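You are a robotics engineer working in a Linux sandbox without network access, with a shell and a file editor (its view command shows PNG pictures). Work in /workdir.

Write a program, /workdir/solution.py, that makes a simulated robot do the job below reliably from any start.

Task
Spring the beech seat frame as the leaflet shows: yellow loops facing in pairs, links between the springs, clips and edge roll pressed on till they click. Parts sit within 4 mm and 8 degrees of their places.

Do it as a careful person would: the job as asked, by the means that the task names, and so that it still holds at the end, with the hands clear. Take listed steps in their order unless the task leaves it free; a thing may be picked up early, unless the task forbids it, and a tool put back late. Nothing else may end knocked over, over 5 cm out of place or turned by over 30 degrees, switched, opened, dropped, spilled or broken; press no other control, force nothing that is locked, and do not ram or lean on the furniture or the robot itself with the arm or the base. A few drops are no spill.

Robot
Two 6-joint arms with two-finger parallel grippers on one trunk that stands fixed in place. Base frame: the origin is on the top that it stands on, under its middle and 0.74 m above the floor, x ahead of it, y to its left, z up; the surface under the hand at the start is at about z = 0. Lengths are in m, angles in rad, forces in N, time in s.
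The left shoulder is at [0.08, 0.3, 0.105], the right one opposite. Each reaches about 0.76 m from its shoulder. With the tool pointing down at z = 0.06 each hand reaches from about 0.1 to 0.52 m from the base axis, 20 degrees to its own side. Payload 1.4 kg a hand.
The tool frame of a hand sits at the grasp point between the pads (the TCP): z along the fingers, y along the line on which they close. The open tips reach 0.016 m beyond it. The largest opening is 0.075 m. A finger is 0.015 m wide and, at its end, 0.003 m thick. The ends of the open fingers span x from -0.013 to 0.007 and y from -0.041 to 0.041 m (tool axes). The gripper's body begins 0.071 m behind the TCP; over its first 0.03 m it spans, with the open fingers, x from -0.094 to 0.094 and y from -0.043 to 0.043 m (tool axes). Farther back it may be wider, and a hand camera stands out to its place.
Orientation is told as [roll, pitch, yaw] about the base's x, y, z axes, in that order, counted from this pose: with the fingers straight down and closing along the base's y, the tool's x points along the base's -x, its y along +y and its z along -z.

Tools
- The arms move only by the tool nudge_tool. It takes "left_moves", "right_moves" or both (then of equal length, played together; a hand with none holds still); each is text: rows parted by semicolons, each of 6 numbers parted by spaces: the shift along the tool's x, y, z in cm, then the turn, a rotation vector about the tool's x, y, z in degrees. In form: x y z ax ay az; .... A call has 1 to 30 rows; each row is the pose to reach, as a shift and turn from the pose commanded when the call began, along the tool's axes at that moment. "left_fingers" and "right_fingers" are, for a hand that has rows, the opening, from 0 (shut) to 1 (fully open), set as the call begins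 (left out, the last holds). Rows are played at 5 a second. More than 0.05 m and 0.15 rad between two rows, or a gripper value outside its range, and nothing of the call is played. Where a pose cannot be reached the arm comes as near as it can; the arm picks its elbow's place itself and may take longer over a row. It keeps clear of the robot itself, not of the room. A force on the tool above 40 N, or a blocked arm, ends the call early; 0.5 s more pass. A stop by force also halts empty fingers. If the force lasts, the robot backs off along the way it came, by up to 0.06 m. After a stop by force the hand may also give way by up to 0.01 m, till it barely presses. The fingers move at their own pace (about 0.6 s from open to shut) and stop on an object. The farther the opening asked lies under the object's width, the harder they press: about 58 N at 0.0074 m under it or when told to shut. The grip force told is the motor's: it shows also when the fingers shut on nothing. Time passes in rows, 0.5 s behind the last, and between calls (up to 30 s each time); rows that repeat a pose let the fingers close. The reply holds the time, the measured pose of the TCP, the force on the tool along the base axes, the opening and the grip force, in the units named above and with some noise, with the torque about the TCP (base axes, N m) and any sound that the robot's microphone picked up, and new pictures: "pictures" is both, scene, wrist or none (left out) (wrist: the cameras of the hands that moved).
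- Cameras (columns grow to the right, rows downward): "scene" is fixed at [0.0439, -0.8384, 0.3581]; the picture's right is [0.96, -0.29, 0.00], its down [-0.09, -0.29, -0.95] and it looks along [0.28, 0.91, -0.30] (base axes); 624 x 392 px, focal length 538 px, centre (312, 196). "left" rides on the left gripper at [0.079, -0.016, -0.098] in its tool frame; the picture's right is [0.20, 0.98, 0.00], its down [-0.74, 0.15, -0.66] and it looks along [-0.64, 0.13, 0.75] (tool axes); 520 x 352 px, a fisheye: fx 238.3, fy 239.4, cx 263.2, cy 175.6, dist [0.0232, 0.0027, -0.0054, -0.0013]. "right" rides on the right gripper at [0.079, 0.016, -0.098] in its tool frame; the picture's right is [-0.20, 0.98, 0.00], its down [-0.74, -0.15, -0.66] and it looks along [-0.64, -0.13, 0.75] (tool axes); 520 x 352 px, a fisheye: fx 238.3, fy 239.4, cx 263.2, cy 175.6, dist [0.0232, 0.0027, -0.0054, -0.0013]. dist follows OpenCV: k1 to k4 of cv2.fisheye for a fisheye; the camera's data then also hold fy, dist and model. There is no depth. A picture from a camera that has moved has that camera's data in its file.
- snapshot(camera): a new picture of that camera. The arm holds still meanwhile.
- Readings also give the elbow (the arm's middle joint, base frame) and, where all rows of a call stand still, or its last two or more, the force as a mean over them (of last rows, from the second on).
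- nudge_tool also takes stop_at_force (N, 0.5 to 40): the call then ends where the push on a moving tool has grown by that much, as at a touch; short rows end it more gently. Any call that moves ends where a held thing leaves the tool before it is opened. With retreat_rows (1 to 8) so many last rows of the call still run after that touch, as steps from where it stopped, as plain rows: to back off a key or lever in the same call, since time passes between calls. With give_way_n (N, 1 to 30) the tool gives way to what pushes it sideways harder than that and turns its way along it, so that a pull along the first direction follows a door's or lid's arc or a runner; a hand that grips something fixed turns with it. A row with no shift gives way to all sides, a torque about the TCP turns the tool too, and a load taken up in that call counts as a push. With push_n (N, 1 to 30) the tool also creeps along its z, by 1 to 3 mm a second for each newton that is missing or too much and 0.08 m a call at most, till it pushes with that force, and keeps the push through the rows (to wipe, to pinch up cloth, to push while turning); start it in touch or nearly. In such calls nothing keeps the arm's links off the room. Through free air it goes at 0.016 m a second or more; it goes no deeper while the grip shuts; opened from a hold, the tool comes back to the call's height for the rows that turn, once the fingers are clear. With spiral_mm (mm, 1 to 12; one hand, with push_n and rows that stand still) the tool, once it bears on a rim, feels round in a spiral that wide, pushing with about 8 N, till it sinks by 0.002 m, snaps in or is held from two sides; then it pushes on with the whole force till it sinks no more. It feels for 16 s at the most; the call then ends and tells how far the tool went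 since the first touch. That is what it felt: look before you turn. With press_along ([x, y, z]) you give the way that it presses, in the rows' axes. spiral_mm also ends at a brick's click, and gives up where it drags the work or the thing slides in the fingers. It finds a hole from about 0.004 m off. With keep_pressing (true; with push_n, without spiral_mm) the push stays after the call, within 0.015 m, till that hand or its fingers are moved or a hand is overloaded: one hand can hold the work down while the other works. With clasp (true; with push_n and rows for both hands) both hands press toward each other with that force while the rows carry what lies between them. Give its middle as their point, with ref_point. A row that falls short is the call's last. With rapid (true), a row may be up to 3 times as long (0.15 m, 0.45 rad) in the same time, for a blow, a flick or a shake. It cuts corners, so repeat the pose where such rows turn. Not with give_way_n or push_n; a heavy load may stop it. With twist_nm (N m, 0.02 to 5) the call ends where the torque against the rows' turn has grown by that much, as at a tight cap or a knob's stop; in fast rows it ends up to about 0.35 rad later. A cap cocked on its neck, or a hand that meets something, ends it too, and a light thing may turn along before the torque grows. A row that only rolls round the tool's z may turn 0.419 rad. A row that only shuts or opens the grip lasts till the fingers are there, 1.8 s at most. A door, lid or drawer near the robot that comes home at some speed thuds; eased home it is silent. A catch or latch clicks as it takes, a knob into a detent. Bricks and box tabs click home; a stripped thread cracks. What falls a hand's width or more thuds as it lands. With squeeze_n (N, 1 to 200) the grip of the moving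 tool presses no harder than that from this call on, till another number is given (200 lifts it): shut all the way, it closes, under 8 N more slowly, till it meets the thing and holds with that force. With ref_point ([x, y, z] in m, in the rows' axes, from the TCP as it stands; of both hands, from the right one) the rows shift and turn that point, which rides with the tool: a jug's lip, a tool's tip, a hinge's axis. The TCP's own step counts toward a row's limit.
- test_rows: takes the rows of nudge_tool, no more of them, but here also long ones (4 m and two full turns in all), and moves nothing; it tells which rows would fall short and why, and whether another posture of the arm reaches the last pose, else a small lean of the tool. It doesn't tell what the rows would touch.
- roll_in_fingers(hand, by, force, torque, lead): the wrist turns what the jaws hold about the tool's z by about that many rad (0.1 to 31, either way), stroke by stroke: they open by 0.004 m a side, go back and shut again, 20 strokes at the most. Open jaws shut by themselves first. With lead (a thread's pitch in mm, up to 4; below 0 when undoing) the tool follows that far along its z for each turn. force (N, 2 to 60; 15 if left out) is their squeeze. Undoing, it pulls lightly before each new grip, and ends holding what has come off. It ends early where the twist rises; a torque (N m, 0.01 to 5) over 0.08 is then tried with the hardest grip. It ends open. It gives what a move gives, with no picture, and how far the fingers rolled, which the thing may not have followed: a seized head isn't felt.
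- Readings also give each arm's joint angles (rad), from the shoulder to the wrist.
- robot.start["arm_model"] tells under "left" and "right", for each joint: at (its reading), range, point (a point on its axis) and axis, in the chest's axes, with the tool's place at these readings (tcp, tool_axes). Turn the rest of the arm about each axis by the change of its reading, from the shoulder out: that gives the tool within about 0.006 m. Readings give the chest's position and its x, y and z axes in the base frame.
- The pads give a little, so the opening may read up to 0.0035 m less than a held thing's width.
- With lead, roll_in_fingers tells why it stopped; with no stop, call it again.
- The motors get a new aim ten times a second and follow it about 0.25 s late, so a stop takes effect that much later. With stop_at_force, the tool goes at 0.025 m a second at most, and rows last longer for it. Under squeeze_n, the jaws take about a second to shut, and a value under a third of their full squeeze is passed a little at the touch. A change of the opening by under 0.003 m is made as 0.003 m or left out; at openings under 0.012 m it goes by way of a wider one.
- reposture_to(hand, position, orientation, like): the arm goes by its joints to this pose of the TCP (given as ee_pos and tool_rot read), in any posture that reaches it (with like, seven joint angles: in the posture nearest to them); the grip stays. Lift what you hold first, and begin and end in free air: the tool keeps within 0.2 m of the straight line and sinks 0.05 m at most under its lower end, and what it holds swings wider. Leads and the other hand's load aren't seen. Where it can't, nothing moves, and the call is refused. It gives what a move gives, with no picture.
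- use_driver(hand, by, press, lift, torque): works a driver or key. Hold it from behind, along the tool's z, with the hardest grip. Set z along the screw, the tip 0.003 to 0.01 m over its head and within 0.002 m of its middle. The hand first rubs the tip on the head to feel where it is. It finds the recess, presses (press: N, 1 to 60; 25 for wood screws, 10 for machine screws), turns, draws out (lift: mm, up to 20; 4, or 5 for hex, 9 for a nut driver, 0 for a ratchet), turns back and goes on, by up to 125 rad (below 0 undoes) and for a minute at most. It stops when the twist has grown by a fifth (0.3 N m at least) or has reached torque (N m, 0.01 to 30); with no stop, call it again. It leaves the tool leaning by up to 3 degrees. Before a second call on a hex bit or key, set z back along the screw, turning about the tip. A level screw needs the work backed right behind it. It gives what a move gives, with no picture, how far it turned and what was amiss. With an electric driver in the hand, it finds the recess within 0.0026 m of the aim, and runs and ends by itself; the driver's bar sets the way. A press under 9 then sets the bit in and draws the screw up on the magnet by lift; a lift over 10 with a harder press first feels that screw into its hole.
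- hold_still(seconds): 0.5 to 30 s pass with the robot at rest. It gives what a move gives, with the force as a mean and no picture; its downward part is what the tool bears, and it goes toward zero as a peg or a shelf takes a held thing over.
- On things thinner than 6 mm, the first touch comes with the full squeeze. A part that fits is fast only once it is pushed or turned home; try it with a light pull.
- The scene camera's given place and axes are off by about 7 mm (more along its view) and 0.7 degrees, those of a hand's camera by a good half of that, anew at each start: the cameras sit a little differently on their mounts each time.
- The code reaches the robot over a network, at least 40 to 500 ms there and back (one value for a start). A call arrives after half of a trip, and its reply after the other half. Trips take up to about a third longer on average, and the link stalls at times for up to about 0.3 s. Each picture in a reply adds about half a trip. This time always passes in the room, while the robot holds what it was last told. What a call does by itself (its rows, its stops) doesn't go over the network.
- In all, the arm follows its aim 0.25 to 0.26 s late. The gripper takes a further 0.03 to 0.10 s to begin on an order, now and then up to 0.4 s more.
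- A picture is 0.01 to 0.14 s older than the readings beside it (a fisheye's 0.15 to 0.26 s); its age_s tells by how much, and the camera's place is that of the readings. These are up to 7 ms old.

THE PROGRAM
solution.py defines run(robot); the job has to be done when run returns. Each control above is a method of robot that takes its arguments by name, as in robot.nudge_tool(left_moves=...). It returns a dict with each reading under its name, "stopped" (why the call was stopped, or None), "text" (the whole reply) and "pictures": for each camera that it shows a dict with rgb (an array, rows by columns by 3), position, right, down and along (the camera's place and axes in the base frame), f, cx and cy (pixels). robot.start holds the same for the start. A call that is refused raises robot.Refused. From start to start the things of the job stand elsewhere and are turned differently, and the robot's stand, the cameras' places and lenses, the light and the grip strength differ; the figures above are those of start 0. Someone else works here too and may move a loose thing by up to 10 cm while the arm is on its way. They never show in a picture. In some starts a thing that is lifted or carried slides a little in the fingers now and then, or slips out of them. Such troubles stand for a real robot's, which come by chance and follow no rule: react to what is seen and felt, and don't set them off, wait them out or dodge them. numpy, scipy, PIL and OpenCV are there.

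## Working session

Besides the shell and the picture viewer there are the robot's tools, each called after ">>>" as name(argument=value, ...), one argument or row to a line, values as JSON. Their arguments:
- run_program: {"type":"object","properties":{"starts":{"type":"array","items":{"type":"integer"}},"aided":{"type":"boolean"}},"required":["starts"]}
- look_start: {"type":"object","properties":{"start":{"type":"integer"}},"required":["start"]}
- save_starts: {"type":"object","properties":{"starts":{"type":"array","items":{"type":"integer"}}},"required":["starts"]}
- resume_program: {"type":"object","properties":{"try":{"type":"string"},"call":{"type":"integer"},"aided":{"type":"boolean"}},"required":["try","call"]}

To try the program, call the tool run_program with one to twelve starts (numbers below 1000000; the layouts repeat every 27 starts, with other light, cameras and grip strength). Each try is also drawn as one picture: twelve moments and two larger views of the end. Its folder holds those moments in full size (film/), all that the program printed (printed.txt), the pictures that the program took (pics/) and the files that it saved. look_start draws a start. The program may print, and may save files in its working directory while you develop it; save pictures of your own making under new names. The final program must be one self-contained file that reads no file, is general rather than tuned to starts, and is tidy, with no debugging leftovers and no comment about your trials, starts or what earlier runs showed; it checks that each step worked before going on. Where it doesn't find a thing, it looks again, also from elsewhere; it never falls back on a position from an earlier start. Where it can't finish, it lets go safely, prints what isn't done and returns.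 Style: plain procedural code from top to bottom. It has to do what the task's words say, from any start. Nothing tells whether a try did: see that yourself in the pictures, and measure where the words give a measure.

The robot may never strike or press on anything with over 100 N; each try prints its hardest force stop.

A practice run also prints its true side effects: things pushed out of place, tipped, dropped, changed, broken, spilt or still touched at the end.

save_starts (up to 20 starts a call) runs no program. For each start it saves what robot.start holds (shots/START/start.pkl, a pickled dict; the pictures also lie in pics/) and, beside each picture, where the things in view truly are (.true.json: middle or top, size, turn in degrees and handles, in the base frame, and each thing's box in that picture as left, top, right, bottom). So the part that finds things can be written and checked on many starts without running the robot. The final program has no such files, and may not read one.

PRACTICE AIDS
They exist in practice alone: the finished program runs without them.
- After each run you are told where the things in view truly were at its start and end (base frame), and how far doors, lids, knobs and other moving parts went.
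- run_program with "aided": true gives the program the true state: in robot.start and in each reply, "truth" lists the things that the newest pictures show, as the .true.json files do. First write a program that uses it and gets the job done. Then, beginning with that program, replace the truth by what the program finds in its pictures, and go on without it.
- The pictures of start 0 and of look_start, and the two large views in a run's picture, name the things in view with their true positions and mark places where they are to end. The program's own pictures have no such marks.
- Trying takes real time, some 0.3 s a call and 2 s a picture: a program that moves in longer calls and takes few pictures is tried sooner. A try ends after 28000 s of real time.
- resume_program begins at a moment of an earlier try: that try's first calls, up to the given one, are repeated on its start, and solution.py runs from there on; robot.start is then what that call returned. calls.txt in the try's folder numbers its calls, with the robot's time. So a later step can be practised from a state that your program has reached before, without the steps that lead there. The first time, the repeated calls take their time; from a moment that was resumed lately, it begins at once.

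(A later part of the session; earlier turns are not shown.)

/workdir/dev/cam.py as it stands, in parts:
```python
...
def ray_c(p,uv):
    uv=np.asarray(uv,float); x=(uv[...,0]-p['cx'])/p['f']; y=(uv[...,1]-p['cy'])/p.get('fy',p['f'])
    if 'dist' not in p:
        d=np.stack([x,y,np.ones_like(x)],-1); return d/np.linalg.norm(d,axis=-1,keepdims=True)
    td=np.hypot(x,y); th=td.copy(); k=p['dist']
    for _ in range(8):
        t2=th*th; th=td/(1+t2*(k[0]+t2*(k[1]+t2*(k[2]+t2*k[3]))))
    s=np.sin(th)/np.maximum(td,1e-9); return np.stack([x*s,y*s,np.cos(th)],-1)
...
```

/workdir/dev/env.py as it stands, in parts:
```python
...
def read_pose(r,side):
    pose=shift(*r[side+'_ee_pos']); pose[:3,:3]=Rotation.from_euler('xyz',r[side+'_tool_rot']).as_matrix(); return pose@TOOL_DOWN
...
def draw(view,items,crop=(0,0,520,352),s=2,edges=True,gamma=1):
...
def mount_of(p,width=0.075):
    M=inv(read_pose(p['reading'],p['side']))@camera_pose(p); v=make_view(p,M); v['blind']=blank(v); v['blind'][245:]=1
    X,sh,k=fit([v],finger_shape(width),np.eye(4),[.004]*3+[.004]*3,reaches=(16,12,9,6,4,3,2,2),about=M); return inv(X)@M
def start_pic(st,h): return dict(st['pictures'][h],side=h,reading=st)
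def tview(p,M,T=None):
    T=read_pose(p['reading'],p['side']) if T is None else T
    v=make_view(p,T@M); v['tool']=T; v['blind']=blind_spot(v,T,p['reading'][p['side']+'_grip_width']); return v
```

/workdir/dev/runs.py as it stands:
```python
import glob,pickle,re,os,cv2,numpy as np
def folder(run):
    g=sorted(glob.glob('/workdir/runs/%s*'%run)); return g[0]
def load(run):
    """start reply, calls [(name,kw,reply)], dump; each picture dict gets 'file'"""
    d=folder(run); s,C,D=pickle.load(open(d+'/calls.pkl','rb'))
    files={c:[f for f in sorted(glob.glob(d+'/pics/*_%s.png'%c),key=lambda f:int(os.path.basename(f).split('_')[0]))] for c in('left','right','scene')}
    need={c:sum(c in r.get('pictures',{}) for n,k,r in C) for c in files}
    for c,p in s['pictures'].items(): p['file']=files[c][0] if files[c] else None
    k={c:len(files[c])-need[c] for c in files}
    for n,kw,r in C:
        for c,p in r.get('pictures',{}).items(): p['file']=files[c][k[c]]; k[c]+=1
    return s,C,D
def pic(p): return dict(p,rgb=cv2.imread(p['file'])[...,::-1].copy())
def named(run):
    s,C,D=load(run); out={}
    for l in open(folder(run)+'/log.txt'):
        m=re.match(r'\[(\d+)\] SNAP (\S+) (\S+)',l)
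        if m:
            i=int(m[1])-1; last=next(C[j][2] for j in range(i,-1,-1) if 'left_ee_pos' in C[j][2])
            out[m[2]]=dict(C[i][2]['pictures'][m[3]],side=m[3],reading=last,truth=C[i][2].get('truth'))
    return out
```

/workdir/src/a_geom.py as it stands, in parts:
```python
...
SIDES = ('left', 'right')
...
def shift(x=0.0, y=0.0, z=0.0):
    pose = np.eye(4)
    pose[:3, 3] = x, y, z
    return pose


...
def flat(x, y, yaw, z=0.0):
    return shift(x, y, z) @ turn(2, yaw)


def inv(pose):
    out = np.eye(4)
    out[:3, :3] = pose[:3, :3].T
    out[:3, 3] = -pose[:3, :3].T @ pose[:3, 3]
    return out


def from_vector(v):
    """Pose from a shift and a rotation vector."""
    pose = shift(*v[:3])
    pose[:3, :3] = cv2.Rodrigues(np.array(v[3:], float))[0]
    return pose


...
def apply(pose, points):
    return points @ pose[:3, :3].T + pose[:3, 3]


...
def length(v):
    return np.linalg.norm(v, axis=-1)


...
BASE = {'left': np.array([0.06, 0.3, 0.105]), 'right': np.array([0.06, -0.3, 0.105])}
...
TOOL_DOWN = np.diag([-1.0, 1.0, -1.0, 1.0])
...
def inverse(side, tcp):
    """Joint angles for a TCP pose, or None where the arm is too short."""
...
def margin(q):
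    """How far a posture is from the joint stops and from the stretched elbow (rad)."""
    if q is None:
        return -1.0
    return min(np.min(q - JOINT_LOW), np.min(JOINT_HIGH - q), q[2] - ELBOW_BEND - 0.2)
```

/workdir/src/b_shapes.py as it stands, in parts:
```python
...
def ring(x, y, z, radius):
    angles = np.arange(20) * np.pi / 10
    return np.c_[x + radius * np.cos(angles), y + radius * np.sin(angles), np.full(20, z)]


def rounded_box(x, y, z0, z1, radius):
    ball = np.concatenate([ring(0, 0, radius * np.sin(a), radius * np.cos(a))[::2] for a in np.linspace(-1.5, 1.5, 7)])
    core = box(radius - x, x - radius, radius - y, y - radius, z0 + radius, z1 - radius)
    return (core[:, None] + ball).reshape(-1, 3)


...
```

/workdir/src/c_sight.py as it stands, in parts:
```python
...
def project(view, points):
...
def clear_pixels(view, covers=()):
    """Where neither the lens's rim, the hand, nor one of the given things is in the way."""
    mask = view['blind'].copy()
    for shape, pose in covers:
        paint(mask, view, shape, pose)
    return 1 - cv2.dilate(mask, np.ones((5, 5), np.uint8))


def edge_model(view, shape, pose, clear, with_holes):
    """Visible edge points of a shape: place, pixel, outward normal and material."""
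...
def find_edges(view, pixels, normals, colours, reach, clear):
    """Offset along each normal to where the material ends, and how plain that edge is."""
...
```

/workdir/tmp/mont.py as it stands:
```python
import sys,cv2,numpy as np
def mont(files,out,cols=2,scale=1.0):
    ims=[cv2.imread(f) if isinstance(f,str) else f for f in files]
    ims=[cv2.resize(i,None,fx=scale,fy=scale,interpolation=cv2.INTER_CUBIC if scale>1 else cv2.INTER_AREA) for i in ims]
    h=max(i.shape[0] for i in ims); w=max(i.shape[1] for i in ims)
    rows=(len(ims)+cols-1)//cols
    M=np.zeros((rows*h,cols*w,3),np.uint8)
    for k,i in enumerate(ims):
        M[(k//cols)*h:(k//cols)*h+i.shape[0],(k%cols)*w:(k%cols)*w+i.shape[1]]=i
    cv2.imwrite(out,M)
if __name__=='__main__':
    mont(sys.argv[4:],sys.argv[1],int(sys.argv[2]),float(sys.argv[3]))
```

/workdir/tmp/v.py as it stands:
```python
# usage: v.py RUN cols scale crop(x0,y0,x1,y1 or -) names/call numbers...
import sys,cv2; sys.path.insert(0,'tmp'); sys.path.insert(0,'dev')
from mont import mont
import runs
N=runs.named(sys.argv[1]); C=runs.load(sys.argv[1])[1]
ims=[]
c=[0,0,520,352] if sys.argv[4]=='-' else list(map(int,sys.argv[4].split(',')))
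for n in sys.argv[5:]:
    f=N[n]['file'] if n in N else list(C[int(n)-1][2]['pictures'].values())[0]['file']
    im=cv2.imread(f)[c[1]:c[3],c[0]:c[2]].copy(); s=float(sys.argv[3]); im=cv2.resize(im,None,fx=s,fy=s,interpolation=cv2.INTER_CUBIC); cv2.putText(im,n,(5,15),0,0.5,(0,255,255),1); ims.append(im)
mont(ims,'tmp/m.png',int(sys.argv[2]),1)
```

```bash
cd /workdir && python3 - <<'EOF'
import sys; sys.path.insert(0,'dev'); import runs
s,C,D=runs.load('015')
print(D[6][:4],D[6][5][:1200]); print(D[-1][:4],D[-1][5][:600])
EOF
```

```text
('col', 0, 0, 0.02) left hand would fall short: row 9, 10, 11, 12, 13, 14, 15, 16, 17, 18, 19 (row 9: the arm would meet the robot's body; short by 0.004 m and 0.0 rad; no clear posture reaches the last pose from here)
('mast', -135, -0.05, 0.1) left hand would fall short: row 20, 21 (row 20: the arm would meet the robot's body; short by 0.008 m and 0.0 rad; no clear posture reaches the last pose from here)
```

```bash
cd /workdir && cat > tmp/sc.py <<'EOF'
exec(open('/workdir/dev/env.py').read())
import re
s,C,D=runs.load('015')
M=np.array([0.079,-0.016,-0.098])
o=''
for d in D:
    if len(d)!=6: continue
    k,yaw,lean,z,P,t=d
    m=re.search(r'row (\d+): ([^;]*);',t)
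    if not m: print(k,yaw,lean,z,'all ok' if 'short' not in t else t[:80]); continue
    i=int(m[1])-1; p=P[i]; q=inverse('left',p); cam=apply(p,M); b=BASE['left'] if k=='col' else np.zeros(3)
    if margin(q)<0.0: continue
    body=apply(p,np.array([-0.044,0,-0.12]))
    print(k,yaw,lean,z,'r %.2f'%length((p[:3,3]-b)[:2]),m[2][-12:],'cam r %.3f z %.3f'%(length((cam-b)[:2]),cam[2]),'body r %.3f'%length((body-b)[:2]),'marg %.2f'%margin(q))
EOF
python3 tmp/sc.py | grep -v "all ok"; python3 tmp/sc.py | grep "all ok" | cut -d' ' -f1-4 | tr '\n' ';'
```

```text
col 0 -30 0.02 r 0.09 robot's body cam r 0.072 z 0.144 body r 0.188 marg 0.37
col 0 -30 0.05 r 0.08 robot's body cam r 0.063 z 0.174 body r 0.178 marg 0.24
col 0 -15 0.02 r 0.13 robot's body cam r 0.081 z 0.135 body r 0.204 marg 0.48
col 0 -15 0.05 r 0.11 robot's body cam r 0.061 z 0.165 body r 0.184 marg 0.33
col 0 -15 0.1 r 0.08 robot's body cam r 0.033 z 0.215 body r 0.154 marg 0.08
col 0 0 0.02 r 0.16 robot's body cam r 0.083 z 0.118 body r 0.204 marg 0.64
col 0 0 0.05 r 0.15 robot's body cam r 0.073 z 0.148 body r 0.194 marg 0.49
col 0 0 0.1 r 0.10 robot's body cam r 0.026 z 0.198 body r 0.144 marg 0.19
col 0 15 0.02 r 0.19 robot's body cam r 0.090 z 0.094 body r 0.201 marg 0.54
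col 0 15 0.05 r 0.18 robot's body cam r 0.080 z 0.124 body r 0.191 marg 0.62
col 0 15 0.1 r 0.14 robot's body cam r 0.042 z 0.174 body r 0.151 marg 0.38
col 45 -30 0.02 r 0.06 robot's body cam r 0.063 z 0.144 body r 0.147 marg 0.40
col 45 -30 0.05 r 0.07 robot's body cam r 0.072 z 0.174 body r 0.156 marg 0.25
col 45 -15 0.02 r 0.07 robot's body cam r 0.066 z 0.135 body r 0.133 marg 0.43
col 45 -15 0.05 r 0.08 robot's body cam r 0.073 z 0.165 body r 0.142 marg 0.30
col 45 -15 0.1 r 0.09 robot's body cam r 0.081 z 0.215 body r 0.151 marg 0.09
col 45 0 0.02 r 0.09 robot's body cam r 0.081 z 0.118 body r 0.125 marg 0.41
col 45 0 0.05 r 0.09 robot's body cam r 0.081 z 0.148 body r 0.125 marg 0.35
col 45 0 0.1 r 0.09 robot's body cam r 0.081 z 0.198 body r 0.125 marg 0.14
col 45 15 0.02 r 0.11 robot's body cam r 0.097 z 0.094 body r 0.118 marg 0.37
col 45 15 0.05 r 0.11 robot's body cam r 0.097 z 0.124 body r 0.118 marg 0.42
col 45 15 0.1 r 0.09 robot's body cam r 0.088 z 0.174 body r 0.098 marg 0.17
col 90 -30 0.02 r 0.11 robot's body cam r 0.127 z 0.144 body r 0.147 marg 0.48
col 90 -30 0.05 r 0.12 robot's body cam r 0.137 z 0.174 body r 0.155 marg 0.34
col 90 -30 0.1 r 0.10 robot's body cam r 0.118 z 0.224 body r 0.140 marg 0.06
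col 90 -15 0.02 r 0.12 robot's body cam r 0.145 z 0.135 body r 0.141 marg 0.45
col 90 -15 0.05 r 0.12 robot's body cam r 0.145 z 0.165 body r 0.141 marg 0.36
col 90 -15 0.1 r 0.10 robot's body cam r 0.127 z 0.215 body r 0.124 marg 0.09
col 90 0 0.02 r 0.12 robot's body cam r 0.157 z 0.118 body r 0.128 marg 0.42
col 90 0 0.05 r 0.12 robot's body cam r 0.157 z 0.148 body r 0.128 marg 0.36
col 90 0 0.1 r 0.11 robot's body cam r 0.149 z 0.198 body r 0.118 marg 0.13
col 90 15 0.02 r 0.12 robot's body cam r 0.170 z 0.094 body r 0.121 marg 0.42
col 90 15 0.05 r 0.12 robot's body cam r 0.170 z 0.124 body r 0.121 marg 0.31
col 90 15 0.1 r 0.11 robot's body cam r 0.162 z 0.174 body r 0.111 marg 0.08
col 110 -30 0.02 r 0.13 robot's body cam r 0.152 z 0.144 body r 0.133 marg 0.39
col 110 -30 0.05 r 0.13 robot's body cam r 0.152 z 0.174 body r 0.133 marg 0.38
col 110 -30 0.1 r 0.12 robot's body cam r 0.142 z 0.224 body r 0.126 marg 0.10
col 110 -15 0.02 r 0.13 robot's body cam r 0.168 z 0.135 body r 0.126 marg 0.38
col 110 -15 0.05 r 0.13 robot's body cam r 0.168 z 0.165 body r 0.126 marg 0.37
col 110 -15 0.1 r 0.12 robot's body cam r 0.158 z 0.215 body r 0.117 marg 0.12
col 110 0 0.02 r 0.13 robot's body cam r 0.185 z 0.118 body r 0.122 marg 0.41
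col 110 0 0.05 r 0.13 robot's body cam r 0.185 z 0.148 body r 0.122 marg 0.34
col 110 0 0.1 r 0.11 robot's body cam r 0.167 z 0.198 body r 0.104 marg 0.08
col 110 15 0.02 r 0.13 robot's body cam r 0.201 z 0.094 body r 0.127 marg 0.12
col 110 15 0.05 r 0.13 robot's body cam r 0.201 z 0.124 body r 0.127 marg 0.12
col 110 15 0.1 r 0.11 robot's body cam r 0.183 z 0.174 body r 0.107 marg 0.01
col -45 -30 0.02 r 0.10 robot's body cam r 0.075 z 0.144 body r 0.183 marg 0.40
col -45 -30 0.05 r 0.09 robot's body cam r 0.065 z 0.174 body r 0.174 marg 0.26
col -45 -15 0.02 r 0.12 robot's body cam r 0.077 z 0.135 body r 0.180 marg 0.49
col -45 -15 0.05 r 0.10 robot's body cam r 0.058 z 0.165 body r 0.161 marg 0.33
col -45 -15 0.1 r 0.09 robot's body cam r 0.049 z 0.215 body r 0.151 marg 0.09
col -45 0 0.02 r 0.12 robot's body cam r 0.069 z 0.118 body r 0.154 marg 0.49
col -45 0 0.05 r 0.10 robot's body cam r 0.055 z 0.148 body r 0.135 marg 0.37
col -45 0 0.1 r 0.09 robot's body cam r 0.050 z 0.198 body r 0.125 marg 0.14
col -45 15 0.02 r 0.12 robot's body cam r 0.071 z 0.094 body r 0.128 marg 0.39
col -45 15 0.05 r 0.11 robot's body cam r 0.066 z 0.124 body r 0.118 marg 0.42
col -45 15 0.1 r 0.09 robot's body cam r 0.061 z 0.174 body r 0.098 marg 0.17
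col -90 -30 0.02 r 0.11 robot's body cam r 0.096 z 0.144 body r 0.147 marg 0.48
col -90 -30 0.05 r 0.11 robot's body cam r 0.096 z 0.174 body r 0.147 marg 0.32
col -90 -30 0.1 r 0.11 robot's body cam r 0.096 z 0.224 body r 0.147 marg 0.08
col -90 -15 0.02 r 0.11 robot's body cam r 0.107 z 0.135 body r 0.132 marg 0.42
col -90 -15 0.05 r 0.12 robot's body cam r 0.116 z 0.165 body r 0.141 marg 0.36
col -90 -15 0.1 r 0.10 robot's body cam r 0.098 z 0.215 body r 0.124 marg 0.09
col -90 0 0.02 r 0.12 robot's body cam r 0.131 z 0.118 body r 0.128 marg 0.42
col -90 0 0.05 r 0.12 robot's body cam r 0.131 z 0.148 body r 0.128 marg 0.36
col -90 0 0.1 r 0.10 robot's body cam r 0.115 z 0.198 body r 0.109 marg 0.10
col -90 15 0.02 r 0.12 robot's body cam r 0.145 z 0.094 body r 0.121 marg 0.42
col -90 15 0.05 r 0.12 robot's body cam r 0.145 z 0.124 body r 0.121 marg 0.31
col -90 15 0.1 r 0.11 robot's body cam r 0.138 z 0.174 body r 0.111 marg 0.08
mast 0 0.05 0.03 r 0.09 robot's body cam r 0.034 z 0.128 body r 0.134 marg 0.61
mast 0 -0.05 0.03 r 0.07 robot's body cam r 0.072 z 0.128 body r 0.106 marg 0.54
mast 0 0.05 0.1 r 0.08 robot's body cam r 0.039 z 0.198 body r 0.115 marg 0.32
mast -45 0.05 0.03 r 0.09 robot's body cam r 0.095 z 0.128 body r 0.113 marg 0.60
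mast -45 -0.05 0.03 r 0.10 robot's body cam r 0.023 z 0.128 body r 0.146 marg 0.48
mast -45 0.05 0.1 r 0.07 robot's body cam r 0.096 z 0.198 body r 0.083 marg 0.32
mast -45 -0.05 0.1 r 0.08 robot's body cam r 0.009 z 0.198 body r 0.122 marg 0.22
mast -90 0.05 0.03 r 0.10 robot's body cam r 0.149 z 0.128 body r 0.090 marg 0.59
mast -90 -0.05 0.03 r 0.09 robot's body cam r 0.061 z 0.128 body r 0.117 marg 0.46
mast -90 0.05 0.1 r 0.07 robot's body cam r 0.133 z 0.198 body r 0.050 marg 0.32
mast -135 0.05 0.03 r 0.13 robot's body cam r 0.202 z 0.128 body r 0.091 marg 0.60
mast -135 -0.05 0.03 r 0.10 robot's body cam r 0.136 z 0.128 body r 0.100 marg 0.49
mast -135 0.05 0.1 r 0.09 robot's body cam r 0.171 z 0.198 body r 0.052 marg 0.32
mast -135 -0.05 0.1 r 0.07 robot's body cam r 0.096 z 0.198 body r 0.083 marg 0.22
mast 0 -0.05 0.1;mast -90 -0.05 0.1;
```

```bash
cd /workdir
python3 tmp/v.py 013 4 4 120,0,230,120 link_a link_b link_d link_e clip_a clip_b clip_d clip_e
```

```text
(no output)
```

View /workdir/tmp/m.png

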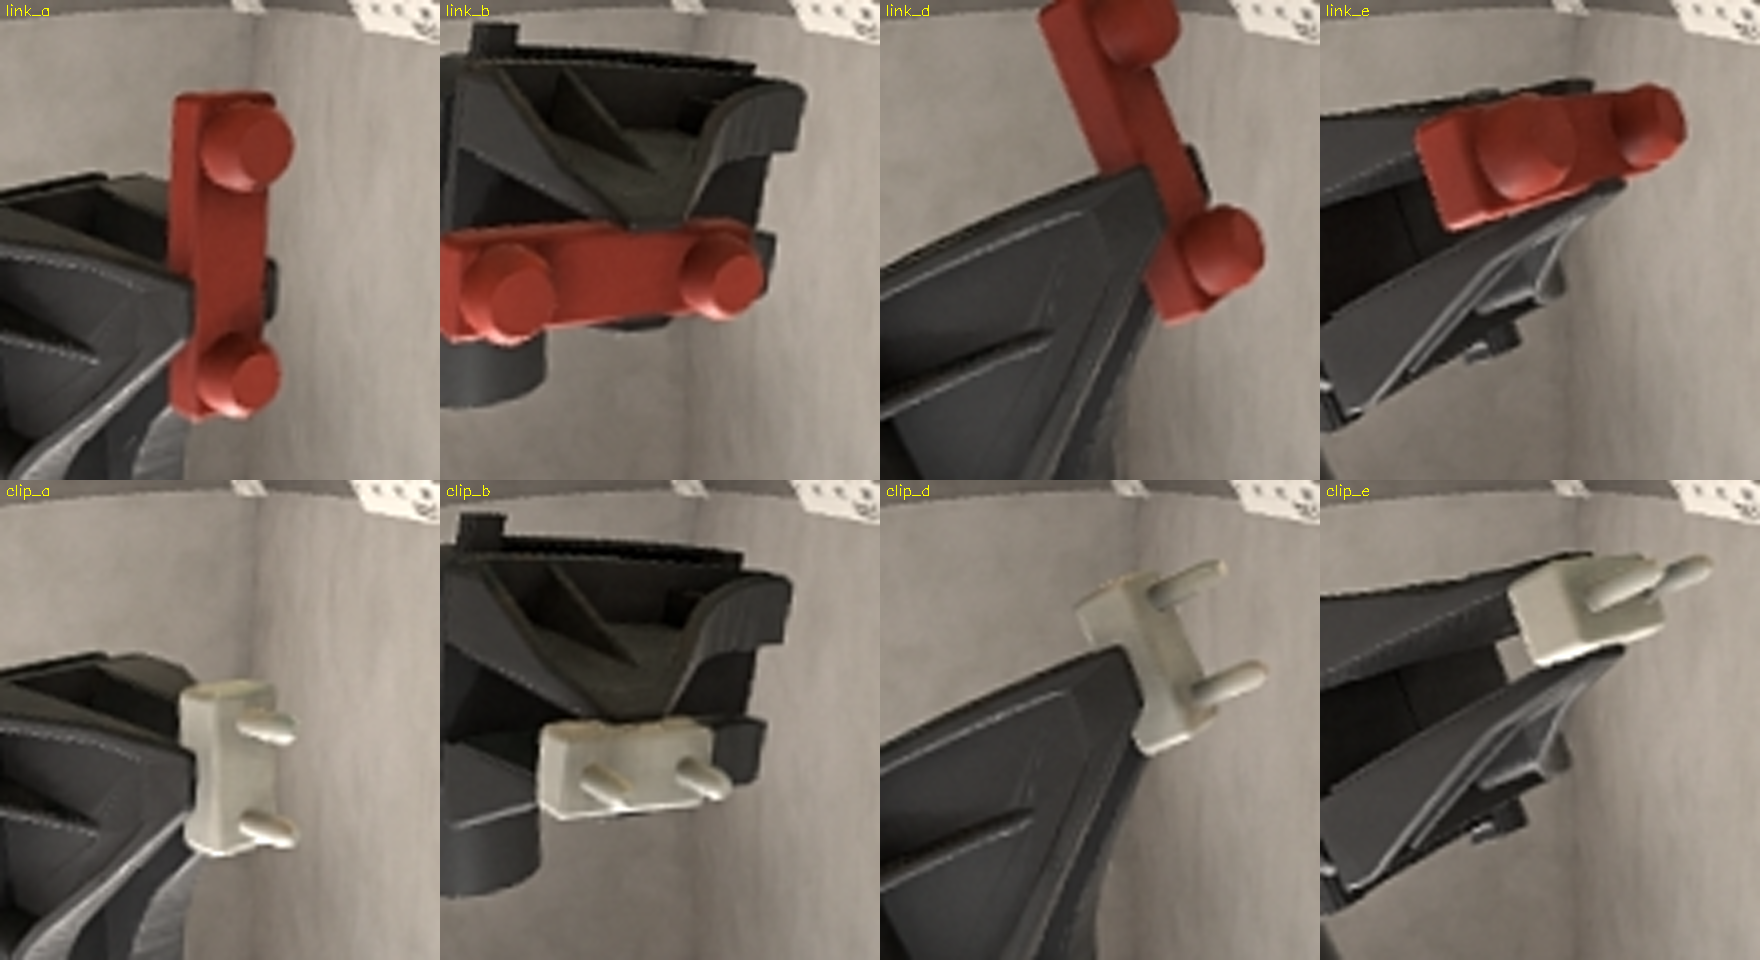

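```bash
cd /workdir && cat >> dev/env.py <<'EOF'
def shapefit(make,x,items,sig,reaches=(4,3,2,2,2,2),spread=[.004]*3+[.05]*3):
    """items: [view,pose,covers]; x in mm"""
    from scipy.spatial import cKDTree
    x=np.array(x,float); n=len(x)
    def res(v,X,x,E):
        P,px,nn,c=edge_model(v,make(x*1e-3),X,np.ones((352,520),np.uint8),True); i=cKDTree(px).query(E)[1]; return ((E-px[i])*nn[i]).sum(1)
    for reach in reaches:
        N=n+6*len(items); H=np.eye(N)*1e-9; g=np.zeros(N); R=[]
        for k,(v,X,cov) in enumerate(items):
            cl=clear_pixels(v,cov); P,px,nn,c=edge_model(v,make(x*1e-3),X,cl,True); o,w=find_edges(v,px,nn,c,reach,cl); E=(px+nn*o[:,None])[w>0.4]
            sl=slice(n+6*k,n+6*k+6); H[sl,sl]+=np.diag(1/np.array(spread)**2)
            if len(E)<10: continue
            r=res(v,X,x,E); J=np.zeros((len(r),N)); R.append(r)
            for j in range(n): d=np.eye(n)[j]*0.3; J[:,j]=(res(v,X,x+d,E)-res(v,X,x-d,E))/0.6
            for j in range(6): d=np.eye(6)[j]*(3e-4 if j<3 else 5e-3); J[:,n+6*k+j]=(res(v,X@from_vector(d),x,E)-res(v,X@from_vector(-d),x,E))/2/d[j]
            w=1/(1+(r/(reach/4))**2); H+=J.T*w@J; g-=J.T*w@r
        H[:n,:n]+=np.diag(1/np.array(sig,float)**2); d=np.linalg.solve(H,g); x=x+d[:n]
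        for k,it in enumerate(items): it[1]=it[1]@from_vector(d[n+6*k:n+6*k+6])
    print('fit',x,'+-',np.sqrt(np.diag(np.linalg.inv(H))[:n]),'res',np.median(np.abs(np.concatenate(R)))); return x
def recentre(v,X,mid,colour,rad=45):
    c=project(v,apply(X,np.array(mid))); yy,xx=np.indices((352,520))
    for _ in range(4):
        m=(v['colours'][colour]>0.6)&(np.hypot(xx-c[0],yy-c[1])<rad)&(v['blind']==0); c=np.array([xx[m].mean(),yy[m].mean()])
    import cam
    d=v['camera'][:3,:3]@cam.ray_c(dict(f=v['focal'][0],fy=v['focal'][1],cx=v['centre'][0],cy=v['centre'][1],dist=v['dist']),c)
    p=apply(X,np.array(mid)); e=v['camera'][:3,3]; return shift(*(e+d*length(p-e)-p))@X
EOF
cat > tmp/s1.py <<'EOF'
exec(open('/workdir/dev/env.py').read())
N={k:runs.pic(p) for k,p in runs.named('013').items()}; st=runs.load('013')[0]
M={h:mount_of(runs.pic(start_pic(st,h))) for h in SIDES}
def mk(x):
    px,r,rt,hc,hb,rr=x
    feet=[np.r_[ring(s*px,0,hb+0.001,r),ring(s*px,0,hc,r),ring(s*px,0,0,rt)] for s in(-1,1)]
    return dict(colour='red',pieces=[rounded_box(0.032,0.009,hb,0.019,rr)]+feet)
x=np.array([22,8,5,3.5,9,1.2]); items=[]
def add(n,X,cov=()):
    v=tview(N[n],M[N[n]['side']]); X=recentre(v,X,(0,0,0.012),'red',30)
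    X,sh,k=fit([v],mk(x*1e-3),X,[.01]*3+[.1]*3,reaches=(12,9,6,4,3,3,2),covers=cov); print(n,round(sh,2),k)
    if sh>0.55: items.append([v,X,cov])
    return X
for n in('link_above','link_at','roll_look','clip_above'):
    for t in N[n]['truth']:
        if 'link' in t['name']:
            X=flat(*t['centre'][:2],np.radians(t['yaw'])); v=tview(N[n],M['right']); u=project(v,X[:3,3])
            if 30<u[0]<490 and 20<u[1]<200 and not v['blind'][int(u[1]),int(u[0])]: add(n,X)
H=inv(read_pose(N['link_at']['reading'],'right'))@items[0][1]
for n in('link_a','link_b','link_c','link_d','link_e'): add(n,read_pose(N[n]['reading'],'right')@inv(TOOL_DOWN)@shift(0,0,-0.024))
x=shapefit(mk,x,items,[2,2,2,2,2,0.5])
ims=[]
for v,X,c in items[-12:]:
    u=project(v,apply(X,np.array([0,0,.01]))).astype(int).clip(50,[470,300]); ims.append(draw(v,[(mk(x*1e-3),X)],(u[0]-50,u[1]-50,u[0]+50,u[1]+50),3))
mont(ims,'tmp/m.png',6,1)
EOF
python3 tmp/s1.py
```

```text
link_above 0.85 89
link_above 0.96 67
link_above 0.96 47
link_at 0.86 105
link_at 0.98 48
roll_look 0.79 54
roll_look 0.83 60
clip_above 0.36 20
link_a 0.88 70
link_b 0.87 71
link_c 0.72 59
link_d 0.42 26
link_e 0.91 63
fit [22.55  7.95  6.07  2.89  8.32  1.97] +- [0.16 0.16 0.24 0.37 0.27 0.17] res 0.19040498137473583
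```

View /workdir/tmp/m.png

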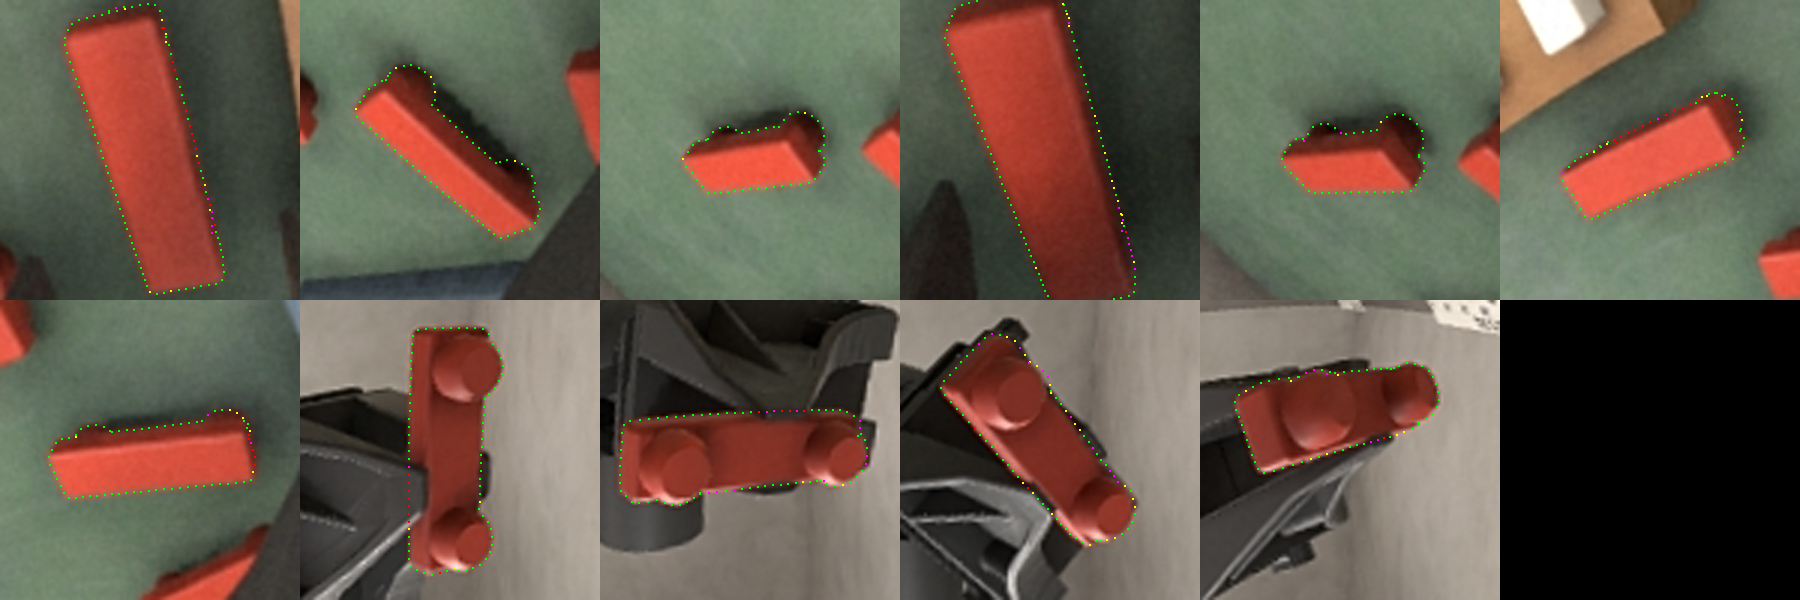

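```bash
cd /workdir; ls; wc -l src/*.py dev/*.py tmp/*.py
```

```text
dev
pics
runs
shots
solution.py
src
start0
tmp
  126 src/a_geom.py
   86 src/b_shapes.py
  191 src/c_sight.py
   32 dev/cam.py
   59 dev/env.py
   14 dev/ik.py
   25 dev/kin.py
   34 dev/lib0.py
   34 dev/rec.py
   22 dev/runs.py
   20 tmp/a.py
   24 tmp/ba.py
   30 tmp/ba2.py
   26 tmp/col.py
   66 tmp/collect.py
   32 tmp/dry.py
   39 tmp/e1.py
   32 tmp/e2.py
   19 tmp/e3.py
    9 tmp/f1.py
   13 tmp/f2.py
   37 tmp/f3.py
   11 tmp/f4.py
   15 tmp/g1.py
   14 tmp/gridv.py
   28 tmp/k1.py
   29 tmp/k2.py
   13 tmp/lay.py
   12 tmp/mont.py
  103 tmp/mot0.py
   25 tmp/s1.py
   14 tmp/sc.py
    9 tmp/sh.py
   57 tmp/sp.py
   11 tmp/v.py
 1311 total
```

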